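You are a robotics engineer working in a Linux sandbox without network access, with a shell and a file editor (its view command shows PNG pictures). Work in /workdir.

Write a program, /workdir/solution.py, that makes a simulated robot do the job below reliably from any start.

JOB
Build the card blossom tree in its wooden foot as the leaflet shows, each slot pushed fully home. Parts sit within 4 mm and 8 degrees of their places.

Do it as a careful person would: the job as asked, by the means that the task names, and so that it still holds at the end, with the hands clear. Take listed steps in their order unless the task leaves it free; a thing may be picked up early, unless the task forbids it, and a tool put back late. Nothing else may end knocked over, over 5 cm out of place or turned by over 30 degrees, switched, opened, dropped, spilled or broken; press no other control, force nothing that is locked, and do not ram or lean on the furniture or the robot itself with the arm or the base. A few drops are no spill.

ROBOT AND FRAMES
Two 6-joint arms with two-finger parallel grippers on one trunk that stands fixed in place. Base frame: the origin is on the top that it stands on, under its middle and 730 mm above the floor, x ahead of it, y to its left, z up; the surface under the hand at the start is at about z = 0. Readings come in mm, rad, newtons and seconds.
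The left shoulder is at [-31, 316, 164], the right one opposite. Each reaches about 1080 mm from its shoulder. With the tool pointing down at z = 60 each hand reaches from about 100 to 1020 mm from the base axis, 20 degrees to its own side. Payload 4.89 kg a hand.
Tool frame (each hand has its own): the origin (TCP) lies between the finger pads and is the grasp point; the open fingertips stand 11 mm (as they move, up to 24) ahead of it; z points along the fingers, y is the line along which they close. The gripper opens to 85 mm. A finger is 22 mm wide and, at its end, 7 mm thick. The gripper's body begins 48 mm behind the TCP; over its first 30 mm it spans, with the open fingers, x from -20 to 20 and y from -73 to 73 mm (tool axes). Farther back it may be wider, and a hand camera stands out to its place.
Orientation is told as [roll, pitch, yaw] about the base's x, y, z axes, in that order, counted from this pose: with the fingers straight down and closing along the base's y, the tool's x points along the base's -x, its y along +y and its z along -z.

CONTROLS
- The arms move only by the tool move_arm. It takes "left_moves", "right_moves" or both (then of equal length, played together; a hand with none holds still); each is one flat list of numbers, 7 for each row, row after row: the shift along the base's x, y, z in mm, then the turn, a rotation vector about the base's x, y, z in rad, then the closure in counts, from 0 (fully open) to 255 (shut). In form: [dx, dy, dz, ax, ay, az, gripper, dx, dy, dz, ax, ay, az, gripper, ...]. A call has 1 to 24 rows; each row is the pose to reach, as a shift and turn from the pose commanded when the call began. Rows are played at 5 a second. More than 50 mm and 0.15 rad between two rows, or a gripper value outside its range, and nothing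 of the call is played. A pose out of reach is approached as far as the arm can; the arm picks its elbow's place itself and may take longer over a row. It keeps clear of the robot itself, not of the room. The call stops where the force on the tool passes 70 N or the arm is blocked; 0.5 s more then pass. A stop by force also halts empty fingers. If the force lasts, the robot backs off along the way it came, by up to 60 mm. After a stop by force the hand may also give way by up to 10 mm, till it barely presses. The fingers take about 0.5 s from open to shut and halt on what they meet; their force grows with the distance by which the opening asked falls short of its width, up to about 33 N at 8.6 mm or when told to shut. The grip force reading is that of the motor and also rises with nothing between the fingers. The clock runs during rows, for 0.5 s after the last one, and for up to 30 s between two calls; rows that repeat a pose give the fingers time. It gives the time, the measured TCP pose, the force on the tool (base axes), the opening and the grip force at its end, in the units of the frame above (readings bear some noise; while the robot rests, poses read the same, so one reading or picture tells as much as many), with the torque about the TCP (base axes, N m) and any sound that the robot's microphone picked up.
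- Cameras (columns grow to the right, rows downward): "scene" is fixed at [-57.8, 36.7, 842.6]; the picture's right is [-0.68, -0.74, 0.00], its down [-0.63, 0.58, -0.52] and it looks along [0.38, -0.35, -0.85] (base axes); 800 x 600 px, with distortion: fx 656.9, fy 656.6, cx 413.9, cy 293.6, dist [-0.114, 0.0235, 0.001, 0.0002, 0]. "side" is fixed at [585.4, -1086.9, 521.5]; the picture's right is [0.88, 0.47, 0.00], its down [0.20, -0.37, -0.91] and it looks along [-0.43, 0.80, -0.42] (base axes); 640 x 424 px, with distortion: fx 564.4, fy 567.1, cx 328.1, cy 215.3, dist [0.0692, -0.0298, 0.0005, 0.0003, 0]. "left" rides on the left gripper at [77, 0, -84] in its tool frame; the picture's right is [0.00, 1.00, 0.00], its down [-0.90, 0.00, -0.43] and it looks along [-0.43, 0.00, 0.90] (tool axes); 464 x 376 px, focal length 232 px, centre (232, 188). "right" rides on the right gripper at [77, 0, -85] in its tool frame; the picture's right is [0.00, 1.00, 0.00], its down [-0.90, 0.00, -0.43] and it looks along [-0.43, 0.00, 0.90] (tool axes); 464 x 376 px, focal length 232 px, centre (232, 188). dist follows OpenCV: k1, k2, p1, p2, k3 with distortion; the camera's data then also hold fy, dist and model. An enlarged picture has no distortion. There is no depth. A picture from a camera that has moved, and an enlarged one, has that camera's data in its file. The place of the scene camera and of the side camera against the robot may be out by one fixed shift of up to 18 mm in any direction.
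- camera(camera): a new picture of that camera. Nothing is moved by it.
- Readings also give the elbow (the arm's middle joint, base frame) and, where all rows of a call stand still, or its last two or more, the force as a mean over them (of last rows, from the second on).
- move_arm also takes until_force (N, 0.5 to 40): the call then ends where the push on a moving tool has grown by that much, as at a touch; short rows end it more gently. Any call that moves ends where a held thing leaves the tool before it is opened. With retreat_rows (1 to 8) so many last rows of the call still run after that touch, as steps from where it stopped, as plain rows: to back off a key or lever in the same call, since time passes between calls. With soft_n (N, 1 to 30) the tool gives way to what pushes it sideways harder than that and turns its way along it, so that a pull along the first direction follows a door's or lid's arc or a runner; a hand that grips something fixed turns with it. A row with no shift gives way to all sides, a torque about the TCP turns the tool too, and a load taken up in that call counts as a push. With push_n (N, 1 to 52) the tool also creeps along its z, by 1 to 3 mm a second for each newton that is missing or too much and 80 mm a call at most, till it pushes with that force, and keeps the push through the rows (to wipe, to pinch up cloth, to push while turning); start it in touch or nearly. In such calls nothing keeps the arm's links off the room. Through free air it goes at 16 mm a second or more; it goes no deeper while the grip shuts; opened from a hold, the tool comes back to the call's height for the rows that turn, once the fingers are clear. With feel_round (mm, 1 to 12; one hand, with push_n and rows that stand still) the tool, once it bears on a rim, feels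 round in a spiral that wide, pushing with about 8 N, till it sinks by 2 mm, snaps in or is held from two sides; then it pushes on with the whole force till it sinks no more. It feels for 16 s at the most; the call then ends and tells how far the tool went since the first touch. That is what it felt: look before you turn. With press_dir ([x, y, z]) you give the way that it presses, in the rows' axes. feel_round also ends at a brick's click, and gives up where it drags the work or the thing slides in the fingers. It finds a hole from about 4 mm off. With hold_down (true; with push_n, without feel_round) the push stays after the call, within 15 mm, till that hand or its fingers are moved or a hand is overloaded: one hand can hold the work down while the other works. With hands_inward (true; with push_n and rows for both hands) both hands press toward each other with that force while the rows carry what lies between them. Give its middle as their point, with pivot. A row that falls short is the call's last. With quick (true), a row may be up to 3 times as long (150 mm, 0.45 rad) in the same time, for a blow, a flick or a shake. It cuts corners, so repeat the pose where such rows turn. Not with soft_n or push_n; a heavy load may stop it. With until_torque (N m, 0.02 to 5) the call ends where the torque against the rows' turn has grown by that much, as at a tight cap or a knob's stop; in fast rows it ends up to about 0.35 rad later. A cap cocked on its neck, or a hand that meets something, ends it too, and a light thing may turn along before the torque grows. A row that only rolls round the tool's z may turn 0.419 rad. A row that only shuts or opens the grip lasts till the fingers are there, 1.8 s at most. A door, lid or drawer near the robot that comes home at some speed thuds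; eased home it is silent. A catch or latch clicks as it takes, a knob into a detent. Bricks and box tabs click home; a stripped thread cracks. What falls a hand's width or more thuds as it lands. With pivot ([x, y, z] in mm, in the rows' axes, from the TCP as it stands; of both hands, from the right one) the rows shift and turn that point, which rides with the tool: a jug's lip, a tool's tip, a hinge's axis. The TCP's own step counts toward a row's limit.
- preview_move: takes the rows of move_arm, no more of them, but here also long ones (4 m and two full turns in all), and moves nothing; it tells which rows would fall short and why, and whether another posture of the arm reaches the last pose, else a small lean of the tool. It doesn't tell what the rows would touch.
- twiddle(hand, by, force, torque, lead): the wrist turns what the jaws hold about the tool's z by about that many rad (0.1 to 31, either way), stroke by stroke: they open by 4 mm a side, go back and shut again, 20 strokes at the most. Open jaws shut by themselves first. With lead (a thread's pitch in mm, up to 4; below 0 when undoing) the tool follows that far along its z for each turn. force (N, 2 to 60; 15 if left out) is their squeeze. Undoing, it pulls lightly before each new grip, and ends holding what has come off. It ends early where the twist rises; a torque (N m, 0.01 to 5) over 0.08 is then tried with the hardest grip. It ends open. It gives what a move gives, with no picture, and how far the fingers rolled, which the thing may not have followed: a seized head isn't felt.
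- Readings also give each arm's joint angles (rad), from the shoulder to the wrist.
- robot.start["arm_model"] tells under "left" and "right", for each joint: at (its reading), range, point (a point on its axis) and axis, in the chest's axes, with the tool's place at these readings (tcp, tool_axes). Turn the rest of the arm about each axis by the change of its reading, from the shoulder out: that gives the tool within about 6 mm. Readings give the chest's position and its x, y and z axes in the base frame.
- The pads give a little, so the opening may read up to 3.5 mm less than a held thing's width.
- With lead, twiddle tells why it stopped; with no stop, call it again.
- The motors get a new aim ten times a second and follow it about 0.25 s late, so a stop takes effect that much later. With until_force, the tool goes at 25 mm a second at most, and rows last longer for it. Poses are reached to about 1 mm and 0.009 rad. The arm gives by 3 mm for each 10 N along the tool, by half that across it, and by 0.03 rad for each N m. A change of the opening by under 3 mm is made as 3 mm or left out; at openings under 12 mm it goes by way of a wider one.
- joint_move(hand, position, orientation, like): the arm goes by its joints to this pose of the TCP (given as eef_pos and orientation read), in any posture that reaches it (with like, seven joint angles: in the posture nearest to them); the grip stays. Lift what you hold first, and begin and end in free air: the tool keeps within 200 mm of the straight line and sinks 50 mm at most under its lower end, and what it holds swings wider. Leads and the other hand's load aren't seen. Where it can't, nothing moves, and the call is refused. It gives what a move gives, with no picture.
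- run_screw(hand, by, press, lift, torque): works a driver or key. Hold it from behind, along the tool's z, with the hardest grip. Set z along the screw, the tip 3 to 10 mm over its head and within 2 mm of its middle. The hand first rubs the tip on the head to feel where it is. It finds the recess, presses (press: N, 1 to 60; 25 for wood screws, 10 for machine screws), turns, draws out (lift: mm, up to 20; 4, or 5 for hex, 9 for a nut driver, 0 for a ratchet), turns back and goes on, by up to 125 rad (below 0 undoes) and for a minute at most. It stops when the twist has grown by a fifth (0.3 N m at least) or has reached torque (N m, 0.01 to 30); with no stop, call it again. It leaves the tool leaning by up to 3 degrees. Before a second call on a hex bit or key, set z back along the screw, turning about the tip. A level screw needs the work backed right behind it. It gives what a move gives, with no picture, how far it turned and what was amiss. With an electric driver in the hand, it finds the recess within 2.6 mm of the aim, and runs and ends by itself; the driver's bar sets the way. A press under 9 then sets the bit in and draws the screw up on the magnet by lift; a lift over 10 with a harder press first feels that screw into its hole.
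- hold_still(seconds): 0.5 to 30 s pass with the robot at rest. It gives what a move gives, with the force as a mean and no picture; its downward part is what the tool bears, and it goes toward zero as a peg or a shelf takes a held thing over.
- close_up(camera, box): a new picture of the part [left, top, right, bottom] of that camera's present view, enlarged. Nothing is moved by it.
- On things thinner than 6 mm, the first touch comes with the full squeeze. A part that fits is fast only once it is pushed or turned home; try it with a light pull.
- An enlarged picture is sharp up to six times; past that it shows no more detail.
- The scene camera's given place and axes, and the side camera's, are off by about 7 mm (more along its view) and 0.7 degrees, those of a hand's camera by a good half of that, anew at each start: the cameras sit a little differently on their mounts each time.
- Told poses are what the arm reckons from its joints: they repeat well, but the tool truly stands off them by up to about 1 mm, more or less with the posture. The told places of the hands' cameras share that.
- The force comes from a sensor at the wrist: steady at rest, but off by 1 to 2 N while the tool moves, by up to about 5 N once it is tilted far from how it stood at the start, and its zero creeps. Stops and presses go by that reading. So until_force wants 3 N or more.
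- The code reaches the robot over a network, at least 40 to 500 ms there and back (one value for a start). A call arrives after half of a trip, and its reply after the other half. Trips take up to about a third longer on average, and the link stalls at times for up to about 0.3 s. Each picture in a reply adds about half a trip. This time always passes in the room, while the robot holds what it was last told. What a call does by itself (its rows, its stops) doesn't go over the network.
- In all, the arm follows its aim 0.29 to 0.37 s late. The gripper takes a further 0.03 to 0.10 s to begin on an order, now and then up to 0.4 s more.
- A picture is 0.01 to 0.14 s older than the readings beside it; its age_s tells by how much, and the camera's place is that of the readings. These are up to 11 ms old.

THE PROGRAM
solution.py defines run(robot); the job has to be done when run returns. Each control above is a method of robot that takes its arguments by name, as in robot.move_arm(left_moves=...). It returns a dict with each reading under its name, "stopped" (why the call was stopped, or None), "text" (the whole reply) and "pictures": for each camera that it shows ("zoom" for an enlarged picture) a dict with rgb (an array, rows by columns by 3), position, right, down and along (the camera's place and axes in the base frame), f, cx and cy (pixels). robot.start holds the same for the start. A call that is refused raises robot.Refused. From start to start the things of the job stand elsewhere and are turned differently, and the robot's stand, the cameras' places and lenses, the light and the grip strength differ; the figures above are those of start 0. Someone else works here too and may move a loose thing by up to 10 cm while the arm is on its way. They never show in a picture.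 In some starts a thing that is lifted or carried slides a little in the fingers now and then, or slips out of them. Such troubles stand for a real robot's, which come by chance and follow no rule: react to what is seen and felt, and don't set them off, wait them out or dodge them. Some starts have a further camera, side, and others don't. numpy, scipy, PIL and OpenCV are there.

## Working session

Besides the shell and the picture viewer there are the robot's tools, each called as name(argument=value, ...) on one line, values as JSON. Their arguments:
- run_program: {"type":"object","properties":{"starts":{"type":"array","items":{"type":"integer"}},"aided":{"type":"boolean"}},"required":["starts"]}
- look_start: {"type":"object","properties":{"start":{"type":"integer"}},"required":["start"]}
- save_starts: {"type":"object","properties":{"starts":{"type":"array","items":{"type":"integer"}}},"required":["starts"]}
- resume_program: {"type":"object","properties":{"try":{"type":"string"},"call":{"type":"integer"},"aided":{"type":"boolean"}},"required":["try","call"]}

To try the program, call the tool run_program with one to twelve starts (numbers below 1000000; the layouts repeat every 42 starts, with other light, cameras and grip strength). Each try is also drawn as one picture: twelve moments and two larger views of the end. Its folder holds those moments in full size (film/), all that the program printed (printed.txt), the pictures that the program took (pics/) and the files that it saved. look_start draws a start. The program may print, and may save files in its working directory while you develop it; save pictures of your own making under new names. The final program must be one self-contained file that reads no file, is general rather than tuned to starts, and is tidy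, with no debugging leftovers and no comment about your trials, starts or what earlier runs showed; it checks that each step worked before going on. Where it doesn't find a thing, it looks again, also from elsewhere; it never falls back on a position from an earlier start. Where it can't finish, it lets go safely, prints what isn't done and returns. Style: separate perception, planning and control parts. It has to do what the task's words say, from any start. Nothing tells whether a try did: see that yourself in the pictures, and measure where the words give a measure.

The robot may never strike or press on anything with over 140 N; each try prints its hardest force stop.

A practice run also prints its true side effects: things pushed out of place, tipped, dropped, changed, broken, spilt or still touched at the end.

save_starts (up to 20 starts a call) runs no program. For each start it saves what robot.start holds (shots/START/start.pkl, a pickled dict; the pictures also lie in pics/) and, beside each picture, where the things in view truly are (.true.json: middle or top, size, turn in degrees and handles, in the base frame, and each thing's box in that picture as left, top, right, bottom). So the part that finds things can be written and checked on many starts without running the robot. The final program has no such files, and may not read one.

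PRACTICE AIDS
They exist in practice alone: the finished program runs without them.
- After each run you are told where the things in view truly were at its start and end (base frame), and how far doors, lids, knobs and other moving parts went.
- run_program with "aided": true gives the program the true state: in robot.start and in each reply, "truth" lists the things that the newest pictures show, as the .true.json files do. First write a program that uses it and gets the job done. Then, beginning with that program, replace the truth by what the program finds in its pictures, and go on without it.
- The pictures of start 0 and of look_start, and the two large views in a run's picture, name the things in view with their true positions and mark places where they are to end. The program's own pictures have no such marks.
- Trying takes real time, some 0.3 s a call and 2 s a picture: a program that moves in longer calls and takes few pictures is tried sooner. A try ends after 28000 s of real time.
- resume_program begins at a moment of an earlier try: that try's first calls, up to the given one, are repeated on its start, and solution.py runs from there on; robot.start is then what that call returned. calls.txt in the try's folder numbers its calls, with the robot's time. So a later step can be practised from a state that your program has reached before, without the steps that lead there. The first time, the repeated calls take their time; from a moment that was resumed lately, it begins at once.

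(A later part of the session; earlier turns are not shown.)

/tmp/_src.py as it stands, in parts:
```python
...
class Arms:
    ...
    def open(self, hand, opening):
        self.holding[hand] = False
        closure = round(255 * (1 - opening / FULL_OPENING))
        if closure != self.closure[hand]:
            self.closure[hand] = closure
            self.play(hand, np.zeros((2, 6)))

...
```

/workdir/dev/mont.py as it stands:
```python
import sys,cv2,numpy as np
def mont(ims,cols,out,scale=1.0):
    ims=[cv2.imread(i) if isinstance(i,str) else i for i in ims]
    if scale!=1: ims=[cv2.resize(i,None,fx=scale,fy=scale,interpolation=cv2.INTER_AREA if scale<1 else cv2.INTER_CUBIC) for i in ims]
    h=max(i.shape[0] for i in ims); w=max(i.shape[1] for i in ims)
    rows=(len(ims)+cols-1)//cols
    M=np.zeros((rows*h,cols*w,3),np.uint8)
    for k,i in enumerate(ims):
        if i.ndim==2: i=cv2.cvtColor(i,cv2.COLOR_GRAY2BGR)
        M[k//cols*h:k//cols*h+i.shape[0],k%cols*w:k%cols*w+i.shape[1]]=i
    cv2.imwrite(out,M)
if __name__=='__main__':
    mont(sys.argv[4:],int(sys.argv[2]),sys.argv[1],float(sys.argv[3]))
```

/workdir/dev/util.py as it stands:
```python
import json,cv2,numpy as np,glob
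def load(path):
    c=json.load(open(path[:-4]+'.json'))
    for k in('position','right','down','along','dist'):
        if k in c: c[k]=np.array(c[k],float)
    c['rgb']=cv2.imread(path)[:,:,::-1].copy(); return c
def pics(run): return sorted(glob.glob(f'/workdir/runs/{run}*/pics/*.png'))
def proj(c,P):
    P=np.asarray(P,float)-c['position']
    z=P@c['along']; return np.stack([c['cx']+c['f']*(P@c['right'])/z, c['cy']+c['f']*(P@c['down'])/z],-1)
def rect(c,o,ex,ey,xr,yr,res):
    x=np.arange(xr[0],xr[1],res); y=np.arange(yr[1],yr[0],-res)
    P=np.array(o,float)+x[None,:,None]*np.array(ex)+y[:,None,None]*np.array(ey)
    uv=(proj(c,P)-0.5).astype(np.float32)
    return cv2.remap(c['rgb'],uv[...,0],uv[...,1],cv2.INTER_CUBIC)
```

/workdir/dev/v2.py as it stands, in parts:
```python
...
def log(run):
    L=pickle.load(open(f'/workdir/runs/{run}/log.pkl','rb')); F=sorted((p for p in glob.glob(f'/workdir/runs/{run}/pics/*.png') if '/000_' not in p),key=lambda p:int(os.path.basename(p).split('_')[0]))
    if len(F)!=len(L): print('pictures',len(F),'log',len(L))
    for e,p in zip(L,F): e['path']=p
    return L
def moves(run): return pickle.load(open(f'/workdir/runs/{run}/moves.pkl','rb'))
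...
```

```bash
cd /workdir; cat dev/src/80_job.py; cat dev/x_log.py dev/v2.py dev/build.sh
```

```text
# ======================================================================================
# Control: the job
# ======================================================================================

MOST_SETBACKS = 25
MOST_MISSES = 4
TIGHT_ROOM = (4.0, 0.5, 0.5)
TOUCH = 4.0
OVERTRAVEL = 4.0
ENGAGED = 7.0
SLOW_ZONE = 28.0
SIDESTEPS = (0.0, 0.0, 1.2, -1.2)
PLACE_TOLERANCE, TURN_TOLERANCE = 4.0, np.radians(8)
INSPECTED = np.array([1.0, 1.0, 4.0, 0.04, 0.04, 0.02])


class Changed(Trouble):
    """Things are no longer as the plan has them."""


class Vanished(Trouble):
    """A thing is nowhere near its place."""


class Job:
    """Carries out the plan step by step, and plans anew whenever a step turns out otherwise."""

    def __init__(self, robot):
        self.arms = Arms(robot)
        self.sight = Sight(robot)
        self.table = Scene(unpacked_kit(), {hand: ArmState(self.arms.joints(hand)) for hand in HANDS}, known=False)
        self.planned = self.table
        self.origins = {}
        self.misses = collections.Counter()

    @property
    def scene(self):
        """The table as last seen, with the arms as they stand now."""
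        scene = self.table
        for hand in HANDS:
            scene = scene.with_arm(hand, joints=self.arms.joints(hand), opening=max(self.arms.width(hand), 3.0))
        return scene

    # Getting about

    def go(self, hand, joints):
        route = find_route(self.scene, hand, joints)
        if route is None:
            raise Trouble(f"no free path for the {hand} arm")
        for leg in route_legs(self.scene, hand, route):
            self.arms.follow(hand, leg)

    def go_to(self, hand, tool):
        joints, reached = inverse_kinematics(hand, tool)
        if not reached[0]:
            raise Trouble(f"a pose is out of the {hand} arm's reach")
        self.go(hand, joints[0])

    def rest(self, hand):
        joints = self.arms.joints(hand)
        goal = np.r_[REST[:5], np.clip(joints[5], -1.5, 1.5)]
        if joint_distance(joints, goal) > 60:
            self.go(hand, goal)

    def visit(self, hand, tools):
        """Brings a hand to rest at each of these poses to which there is a free path."""
        for tool in tools:
            if find_route(self.scene, hand, inverse_kinematics(hand, tool)[0][0]) is not None:
                self.go_to(hand, tool)
                self.arms.pause()
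                yield tool

    # Looking

    def survey(self):
        """Finds all things from high above, from further places if one does not show. Returns the pictures."""
        self.rest("right")
        wide, close, missing = [], [], ["rack5", "rack4", "stand", "foot", "leaflet"]
        for views in SURVEY_ROUNDS:
            for _ in self.visit("left", roomy_poses(self.scene, "left", [viewing_tool(*view) for view in views])):
                wide.append(self.sight.picture(self.scene, "left"))
                close.append(self.sight.picture(self.scene, "left", UPPER_MIDDLE))
            for root in list(missing):
                found = self.sight.find_anywhere(self.scene, root, wide) if wide else None
                if found:
                    self.table = found
                    missing.remove(root)
            if not missing:
                break
        if missing:
            raise Trouble(f"not found: {', '.join(missing)}")
        self.table = replace(self.table, known=True)
        return wide + close

    def calibrate(self, hand, pictures):
        self.rest(OTHER[hand])
        things = self.table.things
        middle = 0.65 * things["foot"].pose[:3, 3] + 0.35 * things["rack5"].pose[:3, 3] + 30 * UP
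        views = views_around(self.scene, hand, middle, ((240, 300, 380, 450), (380, 450, 300)), 0.3)
        pictures = pictures + [self.sight.picture(self.scene, hand) for _ in self.visit(hand, views)]
        if len(pictures) < 2:
            raise Trouble(f"no room to calibrate the {hand} camera")
        self.table = self.sight.calibrate(self.scene, hand, pictures)

    def check_plan(self):
        for root in ROOTS:
            distance, angle = gap(self.table.things[root].pose, self.planned.things[root].pose)
            if distance > 5 or angle > 0.05:
                raise Changed(f"the {root} has moved")

    def look(self, hand, name):
        """Finds a thing, and all that stands with it, exactly."""
        root = self.table.root(name)
        self.arms.pause()
        fit = self.sight.look(self.scene, hand, root)
        if fit.score(self.table.group(root)) < SURE_SCORE:
            self.table = self.sight.glance(self.scene, hand)
            fit = self.sight.look(self.scene, hand, root)
        if fit.score(self.table.group(root)) < LEAST_SCORE:
            raise Vanished(f"the {root} is not where it was")
        self.table = replace(self.table, things=fit.things)
        return fit

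    def approach(self, hand, name, aim, rise, point):
        """Lines a hand up over a pose near a thing; aim gives that pose from the table as last seen."""
        self.rest(OTHER[hand])
        self.go_to(hand, lookout(self.scene, hand, shifted(aim(), rise * UP)))
        self.arms.pause()
        self.table = self.sight.glance(self.scene, hand)
        self.check_plan()
        if self.arms.go_to_height(hand, aim()[2, 3] + rise, 12.0, 2 * TOUCH):
            raise Vanished(f"the {hand} hand met something")
        self.look(hand, name)
        self.check_plan()
        self.arms.align(hand, shifted(aim(), rise * UP), point)

    def measure_hold(self, hand, root):
        """Finds with the other hand's camera how the part sits in the fingers."""
        viewer, part = OTHER[hand], self.table.arms[hand].part
        for _ in self.visit(viewer, views_of_load(self.scene, viewer)[:6]):
            found = self.sight.held_pose(self.scene, viewer, part, root)
            if found is not None:
                self.table = self.table.with_arm(hand, hold=inverse(self.arms.tool(hand)) @ found)
                return

    def inspect(self):
        """The parts of the tree that do not show in their seats."""
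        self.rest("right")
        group = self.table.group("foot")
        views = views_around(self.scene, "left", self.table.things["foot"].pose[:3, 3] + 120 * UP, [(300, 400, 520)], 0.8)
        pictures = [self.sight.picture_of(self.scene, "left", group) for _ in self.visit("left", views[:4])]
        if not pictures:
            raise Trouble("no room to inspect the tree")
        play = {name: ON_TABLE if name == "foot" else INSPECTED for name in group}
        fit = Fit(self.scene.posed_things(), play, pictures, self.sight.mounts["left"]).run(FROM_AFAR[1:])
        return [name for name in group if not in_its_seat(fit, name)]

    # Steps

    def take_hold(self, step):
        """Shuts the fingers on a seated part."""
        def aim():
            return self.table.things[step.part].pose @ step.grasp.tool

        self.arms.open(step.hand, WORK_OPENING)
        self.approach(step.hand, step.part, aim, step.rise, (0, 0, FINGERTIP))
        met_something = self.arms.go_to_height(step.hand, aim()[2, 3], 4.0, TOUCH + 1)
        if met_something or not self.arms.grip(step.hand):
            self.arms.open(step.hand, WORK_OPENING)
            self.arms.go_to_height(step.hand, aim()[2, 3] + step.rise, 10.0)
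            self.misses[step.part] += 1
            if self.misses[step.part] >= MOST_MISSES:
                self.table = self.table.without(step.part)
            raise Trouble(f"the fingers missed {step.part}")

    def pick(self, step):
        self.take_hold(step)
        self.origins[step.part] = self.table.things[step.part]
        hold = inverse(self.arms.tool(step.hand)) @ self.table.things[step.part].pose
        self.table = self.table.taken(step.hand, step.part, between_fingers(hold))
        self.arms.shift(step.hand, step.rise * UP, 7.0)

    def place(self, step):
        hand, hold = step.hand, self.table.arms[step.hand].hold

        def aim():
            sidestep = pose((0, SIDESTEPS[self.misses[step.part] % len(SIDESTEPS)], 0))
            return self.table.things[step.on].pose @ step.seat @ sidestep @ inverse(hold)

        lowest_point = (0, 0, self.table.things[step.part].shape.outline[:, 1].min())
        self.approach(hand, step.on, aim, step.rise, apply(hold, lowest_point))
        home = aim()[2, 3]
        if not self.arms.go_to_height(hand, home + SLOW_ZONE, 3.0, TOUCH):
            self.arms.go_to_height(hand, home - OVERTRAVEL, 1.45, TOUCH)
        if self.arms.tool(hand)[2, 3] > home + ENGAGED:
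            self.arms.go_to_height(hand, home + step.rise, 7.0)
            self.misses[step.part] += 1
            self.look(hand, step.on)
            self.measure_hold(hand, self.table.root(step.on))
            raise Changed(f"{step.part} did not go into its slot")
        self.arms.open(hand, WORK_OPENING)
        self.table = self.table.seated(step.part, step.on, step.seat)
        self.arms.go_to_height(hand, home + step.rise, 9.0)
        if self.look(hand, step.part).support[step.part] < LEAST_SCORE and step.part in self.inspect():
            self.table = self.table.without(step.part)
            raise Changed(f"{step.part} did not stay in its slot")

    def drag(self, step):
        hand, root = step.hand, self.table.root(step.part)
        self.take_hold(step)
        self.arms.shift(hand, 2 * UP, 2.0)
        change = step.goal @ inverse(self.table.things[root].pose)
        before = self.arms.tool(hand)
        try:
            self.arms.slide(hand, change @ before, 3.0, 3 * TOUCH)
        finally:
            moved = self.arms.tool(hand) @ inverse(before) @ self.table.things[root].pose
            self.table = self.table.moved(root, level_pose(*moved[:2, 3], yaw_of(moved)))
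        self.arms.open(hand, WORK_OPENING)
        self.arms.shift(hand, step.rise * UP, 9.0)
        self.look(hand, root)

    def perform(self, step):
        {Pick: self.pick, Place: self.place, Drag: self.drag}[type(step)](step)
        self.planned = after(self.planned, [step])

    # The whole

    def next_steps(self):
        """Steps that finish the tree; failing that, one that puts a part back so that it can be taken anew."""
        self.planned = self.scene
        hopeless = [hand for hand in HANDS if self.misses[self.table.arms[hand].part] >= MOST_MISSES]
        for scene in () if hopeless else (self.planned, replace(self.planned, least_room=TIGHT_ROOM)):
            steps = plan_job(scene)
            if steps is not None:
                return steps, True
        for hand in hopeless or [hand for hand in HANDS if self.table.arms[hand].part]:
            part = self.table.arms[hand].part
            self.misses[part] = 0
            step = plan_put_back(replace(self.planned, least_room=TIGHT_ROOM), hand, self.origins[part])
            if step:
                return [step], False
        return [], True

    def recover(self, trouble):
        """Brings the hands clear and the picture of the table up to date."""
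        for hand in HANDS:
            part = self.table.arms[hand].part
            if part is None:
                self.arms.open(hand, WORK_OPENING if self.arms.holding[hand] else self.arms.width(hand))
            elif not self.arms.holding[hand]:
                self.table = self.table.seated(part, self.origins[part].on, self.origins[part].seat)
            if not isinstance(trouble, Changed):
                self.arms.go_to_height(hand, lookout(self.scene, hand, self.arms.tool(hand))[2, 3], 10.0)
        if isinstance(trouble, Vanished):
            self.survey()

    def build(self):
        for hand in HANDS:
            self.arms.shift(hand, 150 * UP, 30.0)
            self.arms.open(hand, WORK_OPENING)
        self.calibrate("left", self.survey())
        self.calibrate("right", [])
        trouble = None
        for _ in range(MOST_SETBACKS):
            try:
                if trouble:
                    self.recover(trouble)
                trouble = None
                steps, final = self.next_steps()
                for step in steps:
                    self.perform(step)
                if final:
                    return
            except Trouble as setback:
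                print(f"Setback: {setback}.")
                trouble = setback


def in_its_seat(fit, name):
    thing = fit.things[name]
    distance, angle = gap(thing.pose, fit.things[thing.on].pose @ thing.seat) if thing.on else (0, 0)
    return fit.support[name] > LEAST_SCORE and distance < PLACE_TOLERANCE and angle < TURN_TOLERANCE


def between_fingers(hold):
    """A part's pose in the tool frame, once the fingers have pressed it flat between them."""
    normal = np.sign(hold[1, 1]) * np.array([0.0, 1.0, 0.0])
    result = pose(turn=np.cross(hold[:3, 1], normal)) @ hold
    result[:3, 3] = hold[:3, 3] * (1, 0, 1)
    return result


def run(robot):
    job = Job(robot)
    job.build()
    print("faults", job.inspect(), "open", len(open_tips(job.table)))
    for hand in HANDS:
        job.rest(hand)


# ---------------- development logging ----------------
import pickle, time, sys, traceback
LOG=[]; MOVES=[]; SUM=[]; JOB=[]
def callers(n=6):
    f=sys._getframe(2); names=[]
    while f and len(names)<n:
        if not f.f_code.co_name.startswith(('<','x_')): names.append(f.f_code.co_name)
        f=f.f_back
    return names
def dump_scene(scene):
    return dict(things={n:(t.kind,t.pose,t.on,t.colour,t.seat) for n,t in scene.things.items()},arms={h:(a.joints,a.opening,a.part,a.hold) for h,a in scene.arms.items()})
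class Spy:
    def __init__(s,robot): s.r=robot; s.start=robot.start; s.Refused=robot.Refused; s.last=robot.start; s.n=0
    def __getattr__(s,k):
        def x_call(**kw):
            s.n+=1; s.last=r=getattr(s.r,k)(**kw)
            if k in('move_arm','hold_still'):
                MOVES.append(dict(n=s.n,kind=k,kw={a:(np.round(b[-7:],2).tolist(),len(b)//7) if a.endswith('moves') else b for a,b in kw.items()},by=callers(),
                    r={a:b for a,b in r.items() if a not in('pictures','text')},text=[l for l in r.get('text','').split('\n') if not l.startswith(('left','right','chest','clock'))]))
            return r
        return x_call
_picture=Sight.picture
def x_picture(self,scene,hand,box=None):
    p=_picture(self,scene,hand,box)
    LOG.append(dict(n=self.robot.n,hand=hand,by=callers(),truth=self.robot.last.get('truth'),mount=self.mounts[hand],**dump_scene(scene))); return p
Sight.picture=x_picture
_look=Sight.look
def x_look(self,scene,hand,root):
    f=_look(self,scene,hand,root); LOG[-1].update(root=root,score=f.score(scene.group(root)),support=f.support,shown=f.shown,fit={n:f.things[n].pose for n in f.play}); return f
Sight.look=x_look
_held=Sight.held_pose
def x_held(self,scene,viewer,part,root):
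    p=_held(self,scene,viewer,part,root); print('  held',part,None if p is None else (twist_of(inverse(scene.pose_of(part))@p)*[1,1,1,57,57,57]).round(1)); return p
Sight.held_pose=x_held
_open=Arms.open
def x_open(self,hand,opening):
    f=sys._getframe(1)
    if f.f_code.co_name=='place': SUM.append(f"{hand[0]}{self.tool(hand)[2,3]-f.f_locals['home']:.1f}/{self.reading[hand+'_contact_force'][2]:.0f}")
    return _open(self,hand,opening)
Arms.open=x_open
_perform=Job.perform
def x_perform(self,step):
    try: _perform(self,step)
    except Trouble: print(f"  at call {self.arms.robot.n} {type(step).__name__} {step.hand} {step.part}"); raise
    if isinstance(step,Drag): SUM.append('drag:'+self.table.root(step.part))
    if isinstance(step,Place): SUM[-1]+=f"/{LOG[-1].get('support',{}).get(step.part,9):.1f}"
Job.perform=x_perform
_init=Job.__init__
def x_init(self,robot): _init(self,robot); JOB.append(self)
Job.__init__=x_init
_run=run
def run(robot):
    t=time.time(); spy=Spy(robot)
    try: _run(spy)
    except Exception: print(traceback.format_exc()[-900:])
    finally:
        pickle.dump(LOG,open('log.pkl','wb')); pickle.dump(MOVES,open('moves.pkl','wb'))
        print(*SUM); print('min score',round(min([e['score'] for e in LOG if 'score' in e] or [0]),2),'calls',spy.n,'real',round(time.time()-t),'clock',JOB[0].arms.reading['clock'])
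import sys; sys.path.insert(0,'/workdir/dev')
from common import *
from util import load
from mont import mont
import numpy as np,cv2
np.set_printoptions(precision=2,suppress=True,linewidth=200)
S=load_src('[1-7]*.py')
def scene_of(e,known=True): return S.Scene({n:S.Thing(*t) for n,t in e['things'].items()},{h:S.ArmState(*a) for h,a in e['arms'].items()},known)
def log(run):
    L=pickle.load(open(f'/workdir/runs/{run}/log.pkl','rb')); F=sorted((p for p in glob.glob(f'/workdir/runs/{run}/pics/*.png') if '/000_' not in p),key=lambda p:int(os.path.basename(p).split('_')[0]))
    if len(F)!=len(L): print('pictures',len(F),'log',len(L))
    for e,p in zip(L,F): e['path']=p
    return L
def moves(run): return pickle.load(open(f'/workdir/runs/{run}/moves.pkl','rb'))
def pic(run,e):
    p=e['path']; c=load(p); P=S.Picture(c,e['hand'],scene_of(e)); P.rgb=c['rgb']; P.path=p; return P
def overlay(pic,camera,things,names=None,scale=2,spread=0.8):
    im=cv2.resize(pic.rgb[:,:,::-1],None,fx=scale,fy=scale,interpolation=cv2.INTER_CUBIC)
    for n in names or things:
        t=things[n]; m=pic.visible_edges(camera,things,n)
        if not m.any(): continue
        P=S.apply(t.pose,t.shape.edges.points[m]); T=t.shape.edges.tangents[m]@t.pose[:3,:3].T
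        px,runs,d=pic.project(camera,P,T); nr=S.unit(runs[:,::-1]*(1,-1)); off,su=pic.edge_offsets(px,nr,np.full(len(px),spread))
        for p,s in zip(px,su):
            cv2.circle(im,tuple(np.round(((p+0.5)*scale-0.5)*16).astype(int).tolist()),int(8*scale),(0,255,0) if s>0.5 else (0,0,255),-1,cv2.LINE_AA,4)
    return im
def show_moves(run,a,b):
    for m in moves(run):
        if a<=m['n']<=b:
            h='left' if 'left_moves' in m['kw'] else 'right' if 'right_moves' in m['kw'] else None; r=m['r']
            if h: print(m['n'],h[0],'<'.join(x for x in m['by'] if x not in('play','follow'))[:38],m['kw'][h+'_moves'][0][:3],m['kw'][h+'_moves'][1],r[h+'_eef_pos'],r[h+'_contact_force'],r[h+'_width'],(r['stopped'] or '')[:30])
#!/bin/sh
# usage: build.sh [extra files appended]
cd /workdir/dev; cat src/[1-9]*.py "$@" > /workdir/solution.py
```

```bash
cd /workdir; ls runs | tail -30; ls runs/022_start44 runs/022_start44/film; cat runs/022_start44/printed.txt | tail -30; cat dev/common.py
```

```text
010_start17
010_start18
010_start21
010_start9
011_start14
011_start15
012_start11
013_start11
013_start2
013_start27
013_start31
014_start11
014_start31
015_start31
016_start31
017_start31
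018_start14
018_start2
018_start20
018_start27
018_start28
018_start31
018_start35
018_start40
019_start40
020_start40
021_start40
022_start44
022_start45
022_start56
runs/022_start44:
calls.txt
film
film.png
log.pkl
moves.pkl
pics
printed.txt
solution.py

runs/022_start44/film:
00_0s.png
01_25s.png
02_66s.png
03_91s.png
04_128s.png
05_165s.png
06_208s.png
07_247s.png
08_311s.png
09_390s.png
10_458s.png
11_554s.png
  held tall [ 1.3  0.1  1.1  0.  -0.   0.1]
  at call 154 Place right tall
Setback: tall did not go into its slot.
  held tall [ 0.4  0.3  0.2 -0.  -0.1  0.1]
  at call 176 Place right tall
Setback: tall did not go into its slot.
  held tall [-1.3  0.  -0.5  0.  -0.1  0. ]
  at call 201 Place right tall
Setback: tall did not go into its slot.
  held tall [-0.2 -0.4 -0.7  0.1 -0.1 -0.1]
  at call 223 Place right tall
Setback: tall did not go into its slot.
faults [] open 9
l-0.1/1/0.7 drag:foot
min score 0.63 calls 238 real 1145 clock 553.4
import sys,pickle,glob,json,os,time
def load_src(pat='[1-9]*.py'):
    g={}
    src=''.join(open(f).read() for f in sorted(glob.glob('/workdir/dev/src/'+pat)))
    open('/tmp/_src.py','w').write(src)
    import importlib.util
    spec=importlib.util.spec_from_file_location('S','/tmp/_src.py'); m=importlib.util.module_from_spec(spec); sys.modules['S']=m; spec.loader.exec_module(m); return m
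def truth(s):
    th={}
    for f in glob.glob(f'/workdir/shots/{s}/pics/*.true.json'):
        for t in json.load(open(f))['things']:
            th[(t['name'],tuple(t['centre']))]=t
    return list(th.values())
LAYOUTS=[s for s in range(42) if s!=36]
def true_scene(S,s):
    np=S.np
    th=truth(s); d=pickle.load(open(f'/workdir/shots/{s}/start.pkl','rb'))
    g=lambda n:[t for t in th if t['name']==n]
    P=lambda t,dy=0:S.level_pose(t['centre'][0],t['centre'][1],np.radians(t['yaw']+dy))
    T={}
    T['foot']=S.Thing('foot',P(g('tree foot')[0]))
    a,b=g('short trunk card')[0],g('tall trunk card')[0]
    c=(np.array(a['centre'])+b['centre'])/2; st=S.level_pose(c[0],c[1],np.radians(a['yaw']))
    T['stand']=S.Thing('stand',st); T['short']=S.Thing('short',st@S.stand_seat(0),'stand'); T['tall']=S.Thing('tall',st@S.stand_seat(1),'stand')
    ds=g('blossom disc'); ds.sort(key=lambda t:0)
    groups=[]
    for t in ds:
        for gr in groups:
            if any(np.linalg.norm(np.array(t['centre'])-u['centre'])<45 for u in gr): gr.append(t);break
        else: groups.append([t])
    while len(groups)>2:
        for i,j in S.itertools.combinations(range(len(groups)),2):
            if any(np.linalg.norm(np.array(t['centre'])-u['centre'])<45 for u in groups[i] for t in groups[j]): groups[i]+=groups.pop(j);break
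    for gr in groups:
        r='rack%d'%len(gr); c=np.mean([t['centre'] for t in gr],0); rp=S.level_pose(c[0],c[1],np.radians(gr[0]['yaw']))
        T[r]=S.Thing(r,rp)
        for i in range(len(gr)): T[f'{r}.{i}']=S.Thing('disc',rp@S.rack_seat(r,i),r,{5:['pink','white','white','pink','yellow'],4:['white','pink','pink','white']}[len(gr)][i])
    L=[t for t in g('leaflet') if t['centre'][1]<200] or [{'centre':[560,-300],'yaw':-90}]
    T['leaflet']=S.Thing('leaflet',P(L[0],90))
    for n in S.ROOTS: T[n]=S.replace(T[n],seat=T[n].pose)
    for i,c in enumerate(S.CARDS): T[c]=S.replace(T[c],seat=S.stand_seat(i))
    for r in S.RACKS:
        for i in range(S.RACKS[r]): T[f'{r}.{i}']=S.replace(T[f'{r}.{i}'],seat=S.rack_seat(r,i))
    return S.Scene(T,{h:S.ArmState(np.delete(d['arm_model'][h]['at'],2)) for h in S.HANDS}),d
def log_scene(S,e):
    return S.Scene({n:S.Thing(*t) for n,t in e['things'].items()},{h:S.ArmState(*a) for h,a in e['arms'].items()})
```

```bash
cd /workdir; export OMP_NUM_THREADS=1 OPENBLAS_NUM_THREADS=1; cat > /tmp/a.py <<'E'
import sys; sys.path.insert(0,'/workdir/dev')
from v2 import *
M=moves('022_start44')
for m in M:
    t=' '.join(m['text'])
    if 'leant' in t:
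        print(m['n'],m['kind'],m['by'][:5],np.round(m['r']['right_joint angles'],3) if 'right_joint angles' in m['r'] else [k for k in m['r']],[l for l in m['text'] if 'leant' in l][0][:200])
E
python /tmp/a.py | cut -c1-330 | head -40
```

```text
144 move_arm ['play', 'shift', 'align', 'approach', 'place'] [ 0.27 -0.69  0.    2.    1.22  1.82  1.89] the right upper arm leant on something, up to 4 N
145 move_arm ['play', 'shift', 'go_to_height', 'place', 'perform'] [ 0.28 -0.71  0.    2.12  1.33  1.82  1.89] the right upper arm leant on something, up to 4 N
146 move_arm ['play', 'shift', 'go_to_height', 'place', 'perform'] [ 0.28 -0.69  0.    2.    1.23  1.82  1.89] the right upper arm leant on something, up to 4 N
147 hold_still ['pause', 'look', 'place', 'perform', 'build'] [ 0.28 -0.69  0.    2.    1.23  1.82  1.89] the right upper arm leant on something, up to 4 N
149 move_arm ['play', 'follow', 'go', 'go_to', 'visit'] [ 0.28 -0.69  0.    2.    1.23  1.82  1.89] the right upper arm leant on something, up to 4 N
156 move_arm ['play', 'follow', 'go', 'rest', 'approach'] [ 0.28 -0.69  0.    2.    1.23  1.82  1.89] the right upper arm leant on something, up to 4 N
158 move_arm ['play', 'follow', 'go', 'go_to', 'approach'] [ 0.29 -0.58  0.    1.64  0.97  1.82  1.9 ] the right upper arm leant on something, up to 6 N
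212 move_arm ['play', 'shift', 'align', 'approach', 'place'] [ 0.27 -0.69  0.    2.    1.23  1.81  1.89] the right upper arm leant on something, up to 5 N
213 hold_still ['pause', 'align', 'approach', 'place', 'perform'] [ 0.27 -0.69  0.    2.    1.23  1.81  1.89] the right upper arm leant on something, up to 5 N
214 move_arm ['play', 'shift', 'go_to_height', 'place', 'perform'] [ 0.27 -0.72  0.    2.17  1.36  1.81  1.88] the right upper arm leant on something, up to 5 N
216 move_arm ['play', 'shift', 'go_to_height', 'place', 'perform'] [ 0.27 -0.69  0.    2.    1.23  1.81  1.88] the right upper arm leant on something, up to 5 N
217 hold_still ['pause', 'look', 'place', 'perform', 'build'] [ 0.27 -0.69  0.    2.    1.23  1.81  1.88] the right upper arm leant on something, up to 5 N
219 move_arm ['play', 'follow', 'go', 'go_to', 'visit'] [ 0.27 -0.69  0.    2.    1.23  1.81  1.88] the right upper arm leant on something, up to 5 N
220 move_arm ['play', 'follow', 'go', 'go_to', 'visit'] [ 0.27 -0.69  0.    2.    1.23  1.81  1.88] the right upper arm leant on something, up to 5 N
221 hold_still ['pause', 'visit', 'measure_hold', 'place', 'perform'] [ 0.27 -0.69  0.    2.    1.23  1.81  1.88] the right upper arm leant on something, up to 5 N
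224 move_arm ['play', 'follow', 'go', 'rest', 'inspect'] [ 2.1  -0.3   0.    0.9   0.6   1.57  1.5 ] the right upper arm leant on something, up to 4 N
```

```bash
cd /workdir; export OMP_NUM_THREADS=1 OPENBLAS_NUM_THREADS=1; cat > /tmp/a.py <<'E'
import sys; sys.path.insert(0,'/workdir/dev')
from v2 import *
M=moves('022_start44')
for m in M:
    if 140<=m['n']<=225:
        t=' '.join(m['text']); r=m['r']
        print(m['n'],m['kind'][:4],'<'.join(x for x in m['by'] if x not in('play','follow'))[:30],np.round(r['right_joint angles'],3)[[0,1,3]],r['right_elbow'],r['right_contact_force'],round(r['clock']),([l for l in m['text'] if 'leant' in l] or [''])[0][-10:])
E
python /tmp/a.py | cut -c1-170; python -c "
from PIL import Image
print(Image.open('/workdir/runs/022_start44/film/09_390s.png').size)"
```

```text
140 move shift<align<approach<place<per [ 0.28 -0.68  2.  ] [-199.9, -488.1, 493.2] [-0.1, -0.6, 0.3] 318 
141 hold pause<align<approach<place<per [ 0.28 -0.68  2.  ] [-199.9, -488.1, 493.2] [0.0, -0.9, 0.4] 319 
142 move shift<align<approach<place<per [ 0.28 -0.68  2.  ] [-199.9, -488.1, 493.2] [-0.2, -0.6, 0.3] 320 
143 hold pause<align<approach<place<per [ 0.28 -0.68  2.  ] [-199.9, -488.1, 493.2] [0.0, -0.4, 0.4] 322 
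144 move shift<align<approach<place<per [ 0.27 -0.69  2.  ] [-202.1, -487.0, 492.0] [0.0, -0.6, 0.2] 323  up to 4 N
145 move shift<go_to_height<place<perfo [ 0.28 -0.71  2.12] [-210.1, -490.1, 485.2] [-0.1, -1.8, -0.1] 327  up to 4 N
146 move shift<go_to_height<place<perfo [ 0.28 -0.69  2.  ] [-201.8, -487.9, 492.3] [-0.7, -1.2, -0.8] 330  up to 4 N
147 hold pause<look<place<perform<build [ 0.28 -0.69  2.  ] [-201.8, -487.9, 492.3] [-0.5, -1.4, -0.7] 331  up to 4 N
149 move go<go_to<visit<measure_hold [ 0.28 -0.69  2.  ] [-202.1, -487.0, 492.1] [-0.7, -1.2, -0.7] 336  up to 4 N
150 move go<go_to<visit<measure_hold [ 0.28 -0.69  2.  ] [-202.1, -487.0, 492.1] [-0.6, -1.3, -0.7] 340 
151 move go<go_to<visit<measure_hold [ 0.28 -0.69  2.  ] [-202.1, -487.0, 492.1] [-0.6, -1.1, -0.6] 344 
152 hold pause<visit<measure_hold<place [ 0.28 -0.69  2.  ] [-202.1, -487.0, 492.1] [-0.7, -1.1, -0.9] 345 
155 move open<recover<build<run<run [ 0.28 -0.69  2.  ] [-202.1, -487.0, 492.1] [-0.6, -1.3, -0.6] 349 
156 move go<rest<approach<place [ 0.28 -0.69  2.  ] [-202.1, -488.0, 492.1] [-0.6, -1.1, -0.8] 355  up to 4 N
157 move go<rest<approach<place [ 0.28 -0.69  2.  ] [-202.1, -488.0, 492.1] [-0.6, -1.2, -0.8] 358 
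158 move go<go_to<approach<place [ 0.29 -0.58  1.64] [-164.9, -479.0, 520.2] [-0.7, -1.4, -1.3] 361  up to 6 N
159 hold pause<approach<place<perform<b [ 0.29 -0.58  1.64] [-164.9, -479.0, 520.2] [-0.6, -1.5, -1.0] 362 
161 move shift<go_to_height<approach<pl [ 0.29 -0.69  2.  ] [-201.0, -489.0, 492.0] [0.1, -0.6, 0.6] 368 
162 hold pause<look<approach<place<perf [ 0.29 -0.69  2.  ] [-201.0, -489.0, 492.0] [0.2, -0.8, 0.7] 370 
164 move slide<align<approach<place [ 0.29 -0.69  2.  ] [-200.9, -489.7, 491.9] [0.2, -1.3, 0.3] 371 
165 hold pause<align<approach<place<per [ 0.29 -0.69  2.  ] [-200.9, -489.7, 491.9] [0.2, -1.3, 0.3] 373 
166 move shift<go_to_height<place<perfo [ 0.29 -0.72  2.17] [-210.0, -492.9, 484.0] [0.7, -1.9, 0.3] 378 
167 move shift<go_to_height<place<perfo [ 0.29 -0.73  2.32] [-212.0, -493.9, 481.8] [-0.3, -1.8, 0.3] 383 
168 move shift<go_to_height<place<perfo [ 0.29 -0.73  2.35] [-212.0, -492.9, 481.9] [-0.1, -1.1, -1.1] 385 
169 move shift<go_to_height<place<perfo [ 0.29 -0.69  2.  ] [-200.1, -491.1, 493.1] [-0.4, -1.0, -0.4] 390 
170 hold pause<look<place<perform<build [ 0.29 -0.69  2.  ] [-200.1, -491.1, 493.1] [-0.3, -1.1, -0.2] 391 
172 move go<go_to<visit<measure_hold [ 0.29 -0.69  2.  ] [-200.0, -490.0, 493.1] [-0.2, -1.3, -0.3] 397 
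173 move go<go_to<visit<measure_hold [ 0.29 -0.69  2.  ] [-200.0, -490.0, 493.1] [-0.3, -1.3, -0.4] 401 
174 hold pause<visit<measure_hold<place [ 0.29 -0.69  2.  ] [-200.0, -490.0, 493.1] [-0.5, -1.4, -0.5] 402 
177 move go<rest<approach<place [ 0.29 -0.69  2.  ] [-200.1, -491.0, 493.2] [-0.2, -1.3, -0.4] 413 
178 move go<rest<approach<place [ 0.29 -0.69  2.  ] [-200.1, -491.0, 493.2] [-0.2, -1.0, -0.3] 416 
179 move go<go_to<approach<place [ 0.29 -0.58  1.64] [-164.0, -479.0, 519.9] [-0.2, -1.5, -0.7] 418 
180 hold pause<approach<place<perform<b [ 0.29 -0.58  1.64] [-164.0, -479.0, 519.9] [-0.5, -1.3, -0.6] 419 
182 move shift<go_to_height<approach<pl [ 0.29 -0.68  2.  ] [-199.0, -489.1, 494.0] [-0.4, -0.9, -0.1] 426 
183 hold pause<look<approach<place<perf [ 0.29 -0.68  2.  ] [-199.0, -489.0, 493.0] [-0.3, -1.3, -0.2] 427 
185 move slide<align<approach<place [ 0.29 -0.69  2.  ] [-201.1, -489.2, 493.1] [0.0, -1.3, 0.1] 429 
186 hold pause<align<approach<place<per [ 0.29 -0.69  2.  ] [-201.1, -489.2, 493.1] [-0.2, -1.1, -0.2] 430 
187 move shift<align<approach<place<per [ 0.29 -0.68  2.  ] [-198.8, -490.0, 493.8] [-0.5, -1.4, 0.0] 431 
188 hold pause<align<approach<place<per [ 0.29 -0.68  2.  ] [-198.8, -490.0, 493.8] [-0.8, -1.2, -0.3] 433 
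189 move shift<align<approach<place<per [ 0.29 -0.69  2.  ] [-201.0, -489.0, 492.9] [-0.6, -1.4, 0.4] 434 
190 hold pause<align<approach<place<per [ 0.29 -0.69  2.  ] [-200.1, -490.0, 493.0] [-0.4, -1.4, 0.6] 435 
191 move shift<go_to_height<place<perfo [ 0.29 -0.72  2.17] [-210.0, -492.0, 484.9] [-0.3, -0.7, 0.3] 440 
192 move shift<go_to_height<place<perfo [ 0.29 -0.72  2.33] [-212.0, -493.0, 482.2] [-0.4, -0.9, 0.8] 445 
193 move shift<go_to_height<place<perfo [ 0.29 -0.72  2.35] [-212.0, -493.0, 482.2] [-0.4, -1.3, -0.6] 448 
194 move shift<go_to_height<place<perfo [ 0.29 -0.68  2.  ] [-199.9, -490.0, 493.0] [-0.2, -1.6, -0.7] 453 
195 hold pause<look<place<perform<build [ 0.29 -0.69  2.  ] [-199.9, -490.0, 493.0] [-0.2, -1.8, -0.4] 454 
197 move go<go_to<visit<measure_hold [ 0.29 -0.69  2.  ] [-199.9, -490.0, 493.0] [-0.6, -1.8, -0.5] 458 
198 move go<go_to<visit<measure_hold [ 0.29 -0.69  2.  ] [-199.9, -490.0, 493.0] [-0.3, -1.8, -0.7] 462 
199 hold pause<visit<measure_hold<place [ 0.29 -0.69  2.  ] [-199.9, -490.0, 493.0] [-0.4, -1.9, -0.4] 464 
202 move go<rest<approach<place [ 0.29 -0.68  2.  ] [-199.9, -490.0, 493.0] [-0.2, -1.6, -0.6] 474 
203 move go<rest<approach<place [ 0.29 -0.68  2.  ] [-199.9, -490.0, 493.0] [-0.1, -1.8, -0.7] 477 
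204 move go<go_to<approach<place [ 0.28 -0.58  1.63] [-167.1, -478.1, 519.0] [-0.1, -0.4, -0.5] 479 
205 hold pause<approach<place<perform<b [ 0.28 -0.58  1.64] [-167.1, -478.1, 519.0] [0.0, -0.6, -0.4] 480 
207 move shift<go_to_height<approach<pl [ 0.28 -0.7   2.  ] [-204.9, -488.0, 489.9] [0.3, -1.1, 0.4] 487 
208 hold pause<look<approach<place<perf [ 0.28 -0.7   2.  ] [-204.9, -488.0, 489.9] [0.1, -0.7, 0.3] 488 
210 move slide<align<approach<place [ 0.27 -0.69  2.  ] [-202.9, -486.1, 491.9] [-0.3, -1.5, -0.2] 490 
211 hold pause<align<approach<place<per [ 0.27 -0.69  2.  ] [-202.9, -486.1, 491.9] [-0.3, -1.5, 0.2] 491 
212 move shift<align<approach<place<per [ 0.27 -0.69  2.  ] [-202.0, -485.0, 492.0] [-0.6, -1.7, 0.0] 492  up to 5 N
213 hold pause<align<approach<place<per [ 0.27 -0.69  2.  ] [-202.0, -485.0, 492.0] [-0.6, -2.1, -0.1] 494  up to 5 N
214 move shift<go_to_height<place<perfo [ 0.27 -0.72  2.17] [-212.0, -487.0, 483.1] [-0.1, -1.2, -0.1] 499  up to 5 N
215 move shift<go_to_height<place<perfo [ 0.27 -0.73  2.23] [-214.0, -488.0, 481.1] [-0.3, -0.3, 1.4] 502 
216 move shift<go_to_height<place<perfo [ 0.27 -0.69  2.  ] [-203.1, -484.9, 492.1] [0.0, -1.0, -0.6] 505  up to 5 N
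217 hold pause<look<place<perform<build [ 0.27 -0.69  2.  ] [-203.1, -484.9, 492.1] [-0.4, -1.3, -0.4] 506  up to 5 N
219 move go<go_to<visit<measure_hold [ 0.27 -0.69  2.  ] [-203.1, -484.9, 492.1] [-0.3, -1.2, -0.7] 510  up to 5 N
220 move go<go_to<visit<measure_hold [ 0.27 -0.69  2.  ] [-203.1, -484.9, 492.1] [-0.3, -1.2, -0.5] 514  up to 5 N
221 hold pause<visit<measure_hold<place [ 0.27 -0.69  2.  ] [-203.1, -484.9, 492.1] [-0.1, -1.3, -0.7] 516  up to 5 N
224 move go<rest<inspect<run [ 2.1 -0.3  0.9] [118.0, -531.9, 569.8] [-0.1, -0.4, -1.0] 524  up to 4 N
225 move go<go_to<visit<inspect [ 2.1 -0.3  0.9] [118.0, -531.9, 569.8] [-0.1, -0.6, -1.1] 527 
(640, 400)
```

View /workdir/runs/022_start44/film.png

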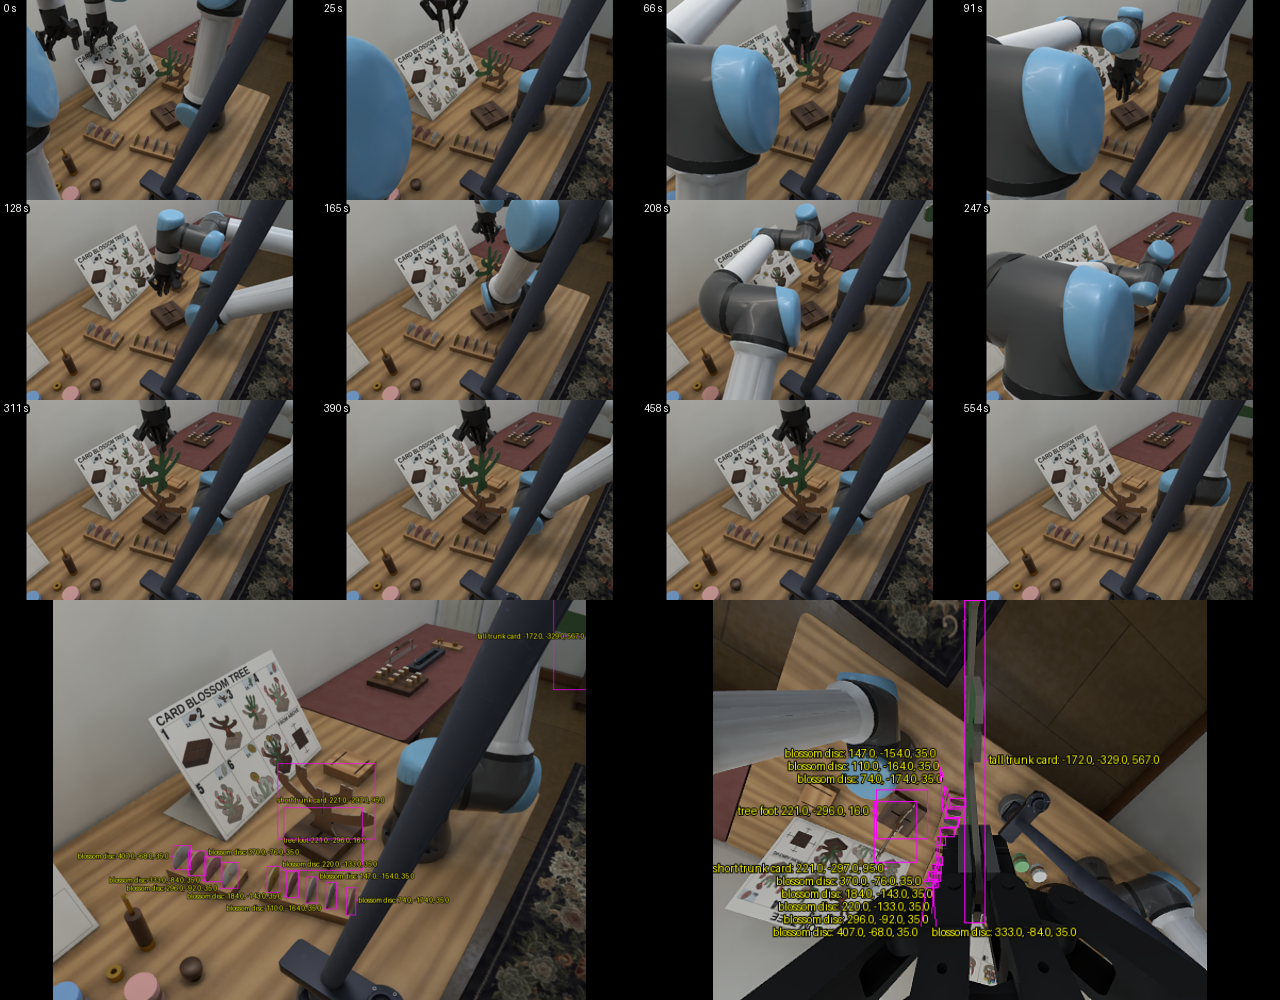

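```bash
cd /workdir; export OMP_NUM_THREADS=1 OPENBLAS_NUM_THREADS=1; cat > /tmp/a.py <<'E'
import sys; sys.path.insert(0,'/workdir/dev')
from v2 import *
L=log('022_start44')
ims=[]
for e in L:
    if e['n'] in (136,148,153,160,218,222):
        print(e['n'],e['hand'],e['by'][:3],e['path'][-20:],[(t['name'],t['centre'],t.get('yaw'),t.get('tilt')) for t in e['truth'] or [] if 'short' in t['name'] or 'foot' in t['name']])
        ims.append(cv2.resize(cv2.imread(e['path']),(696,564)))
print(len(ims))
while len(ims)%2: ims.append(ims[0]*0)
cv2.imwrite('/tmp/m.png',np.vstack([np.hstack(ims[i:i+2]) for i in range(0,len(ims),2)]))
print([e['n'] for e in L])
e=[e for e in L if e['n']==148][0]
print(e['truth'][0])
E
python /tmp/a.py | cut -c1-430
```

```text
148 right ['picture_of', 'look', 'look'] 44/pics/178_zoom.png [('tree foot', [220.0, -296.0, 16.0], -2.0, 0), ('short trunk card', [221.0, -295.0, 95.0], -2.0, 2)]
153 left ['picture_of', 'held_pose', 'measure_hold'] 44/pics/183_zoom.png [('tree foot', [221.0, -296.0, 16.0], -2.0, 0), ('short trunk card', [222.0, -295.0, 95.0], -2.0, 1)]
160 right ['glance', 'approach', 'place'] 4/pics/191_right.png [('tree foot', [221.0, -296.0, 16.0], -2.0, 0), ('short trunk card', [221.0, -295.0, 95.0], -2.0, 2)]
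218 right ['picture_of', 'look', 'look'] 44/pics/255_zoom.png [('tree foot', [221.0, -296.0, 16.0], -2.0, 0), ('short trunk card', [222.0, -297.0, 95.0], -2.0, 1)]
222 left ['picture_of', 'held_pose', 'measure_hold'] 44/pics/260_zoom.png [('tree foot', [221.0, -296.0, 16.0], -2.0, 0), ('short trunk card', [223.0, -297.0, 95.0], -2.0, 1)]
5
[9, 10, 13, 14, 17, 18, 21, 22, 25, 28, 31, 34, 37, 40, 45, 48, 51, 54, 57, 60, 63, 66, 78, 81, 97, 100, 108, 111, 114, 126, 132, 135, 148, 153, 154, 160, 163, 171, 175, 176, 181, 184, 196, 200, 201, 206, 209, 218, 222, 223, 227, 230, 233, 236]
{'name': 'tree foot', 'centre': [220.0, -296.0, 16.0], 'size': [120.0, 120.0, 32.0], 'yaw': -2.0, 'tilt': 0, 'foot_top_z': [0.0, 32.0]}
```

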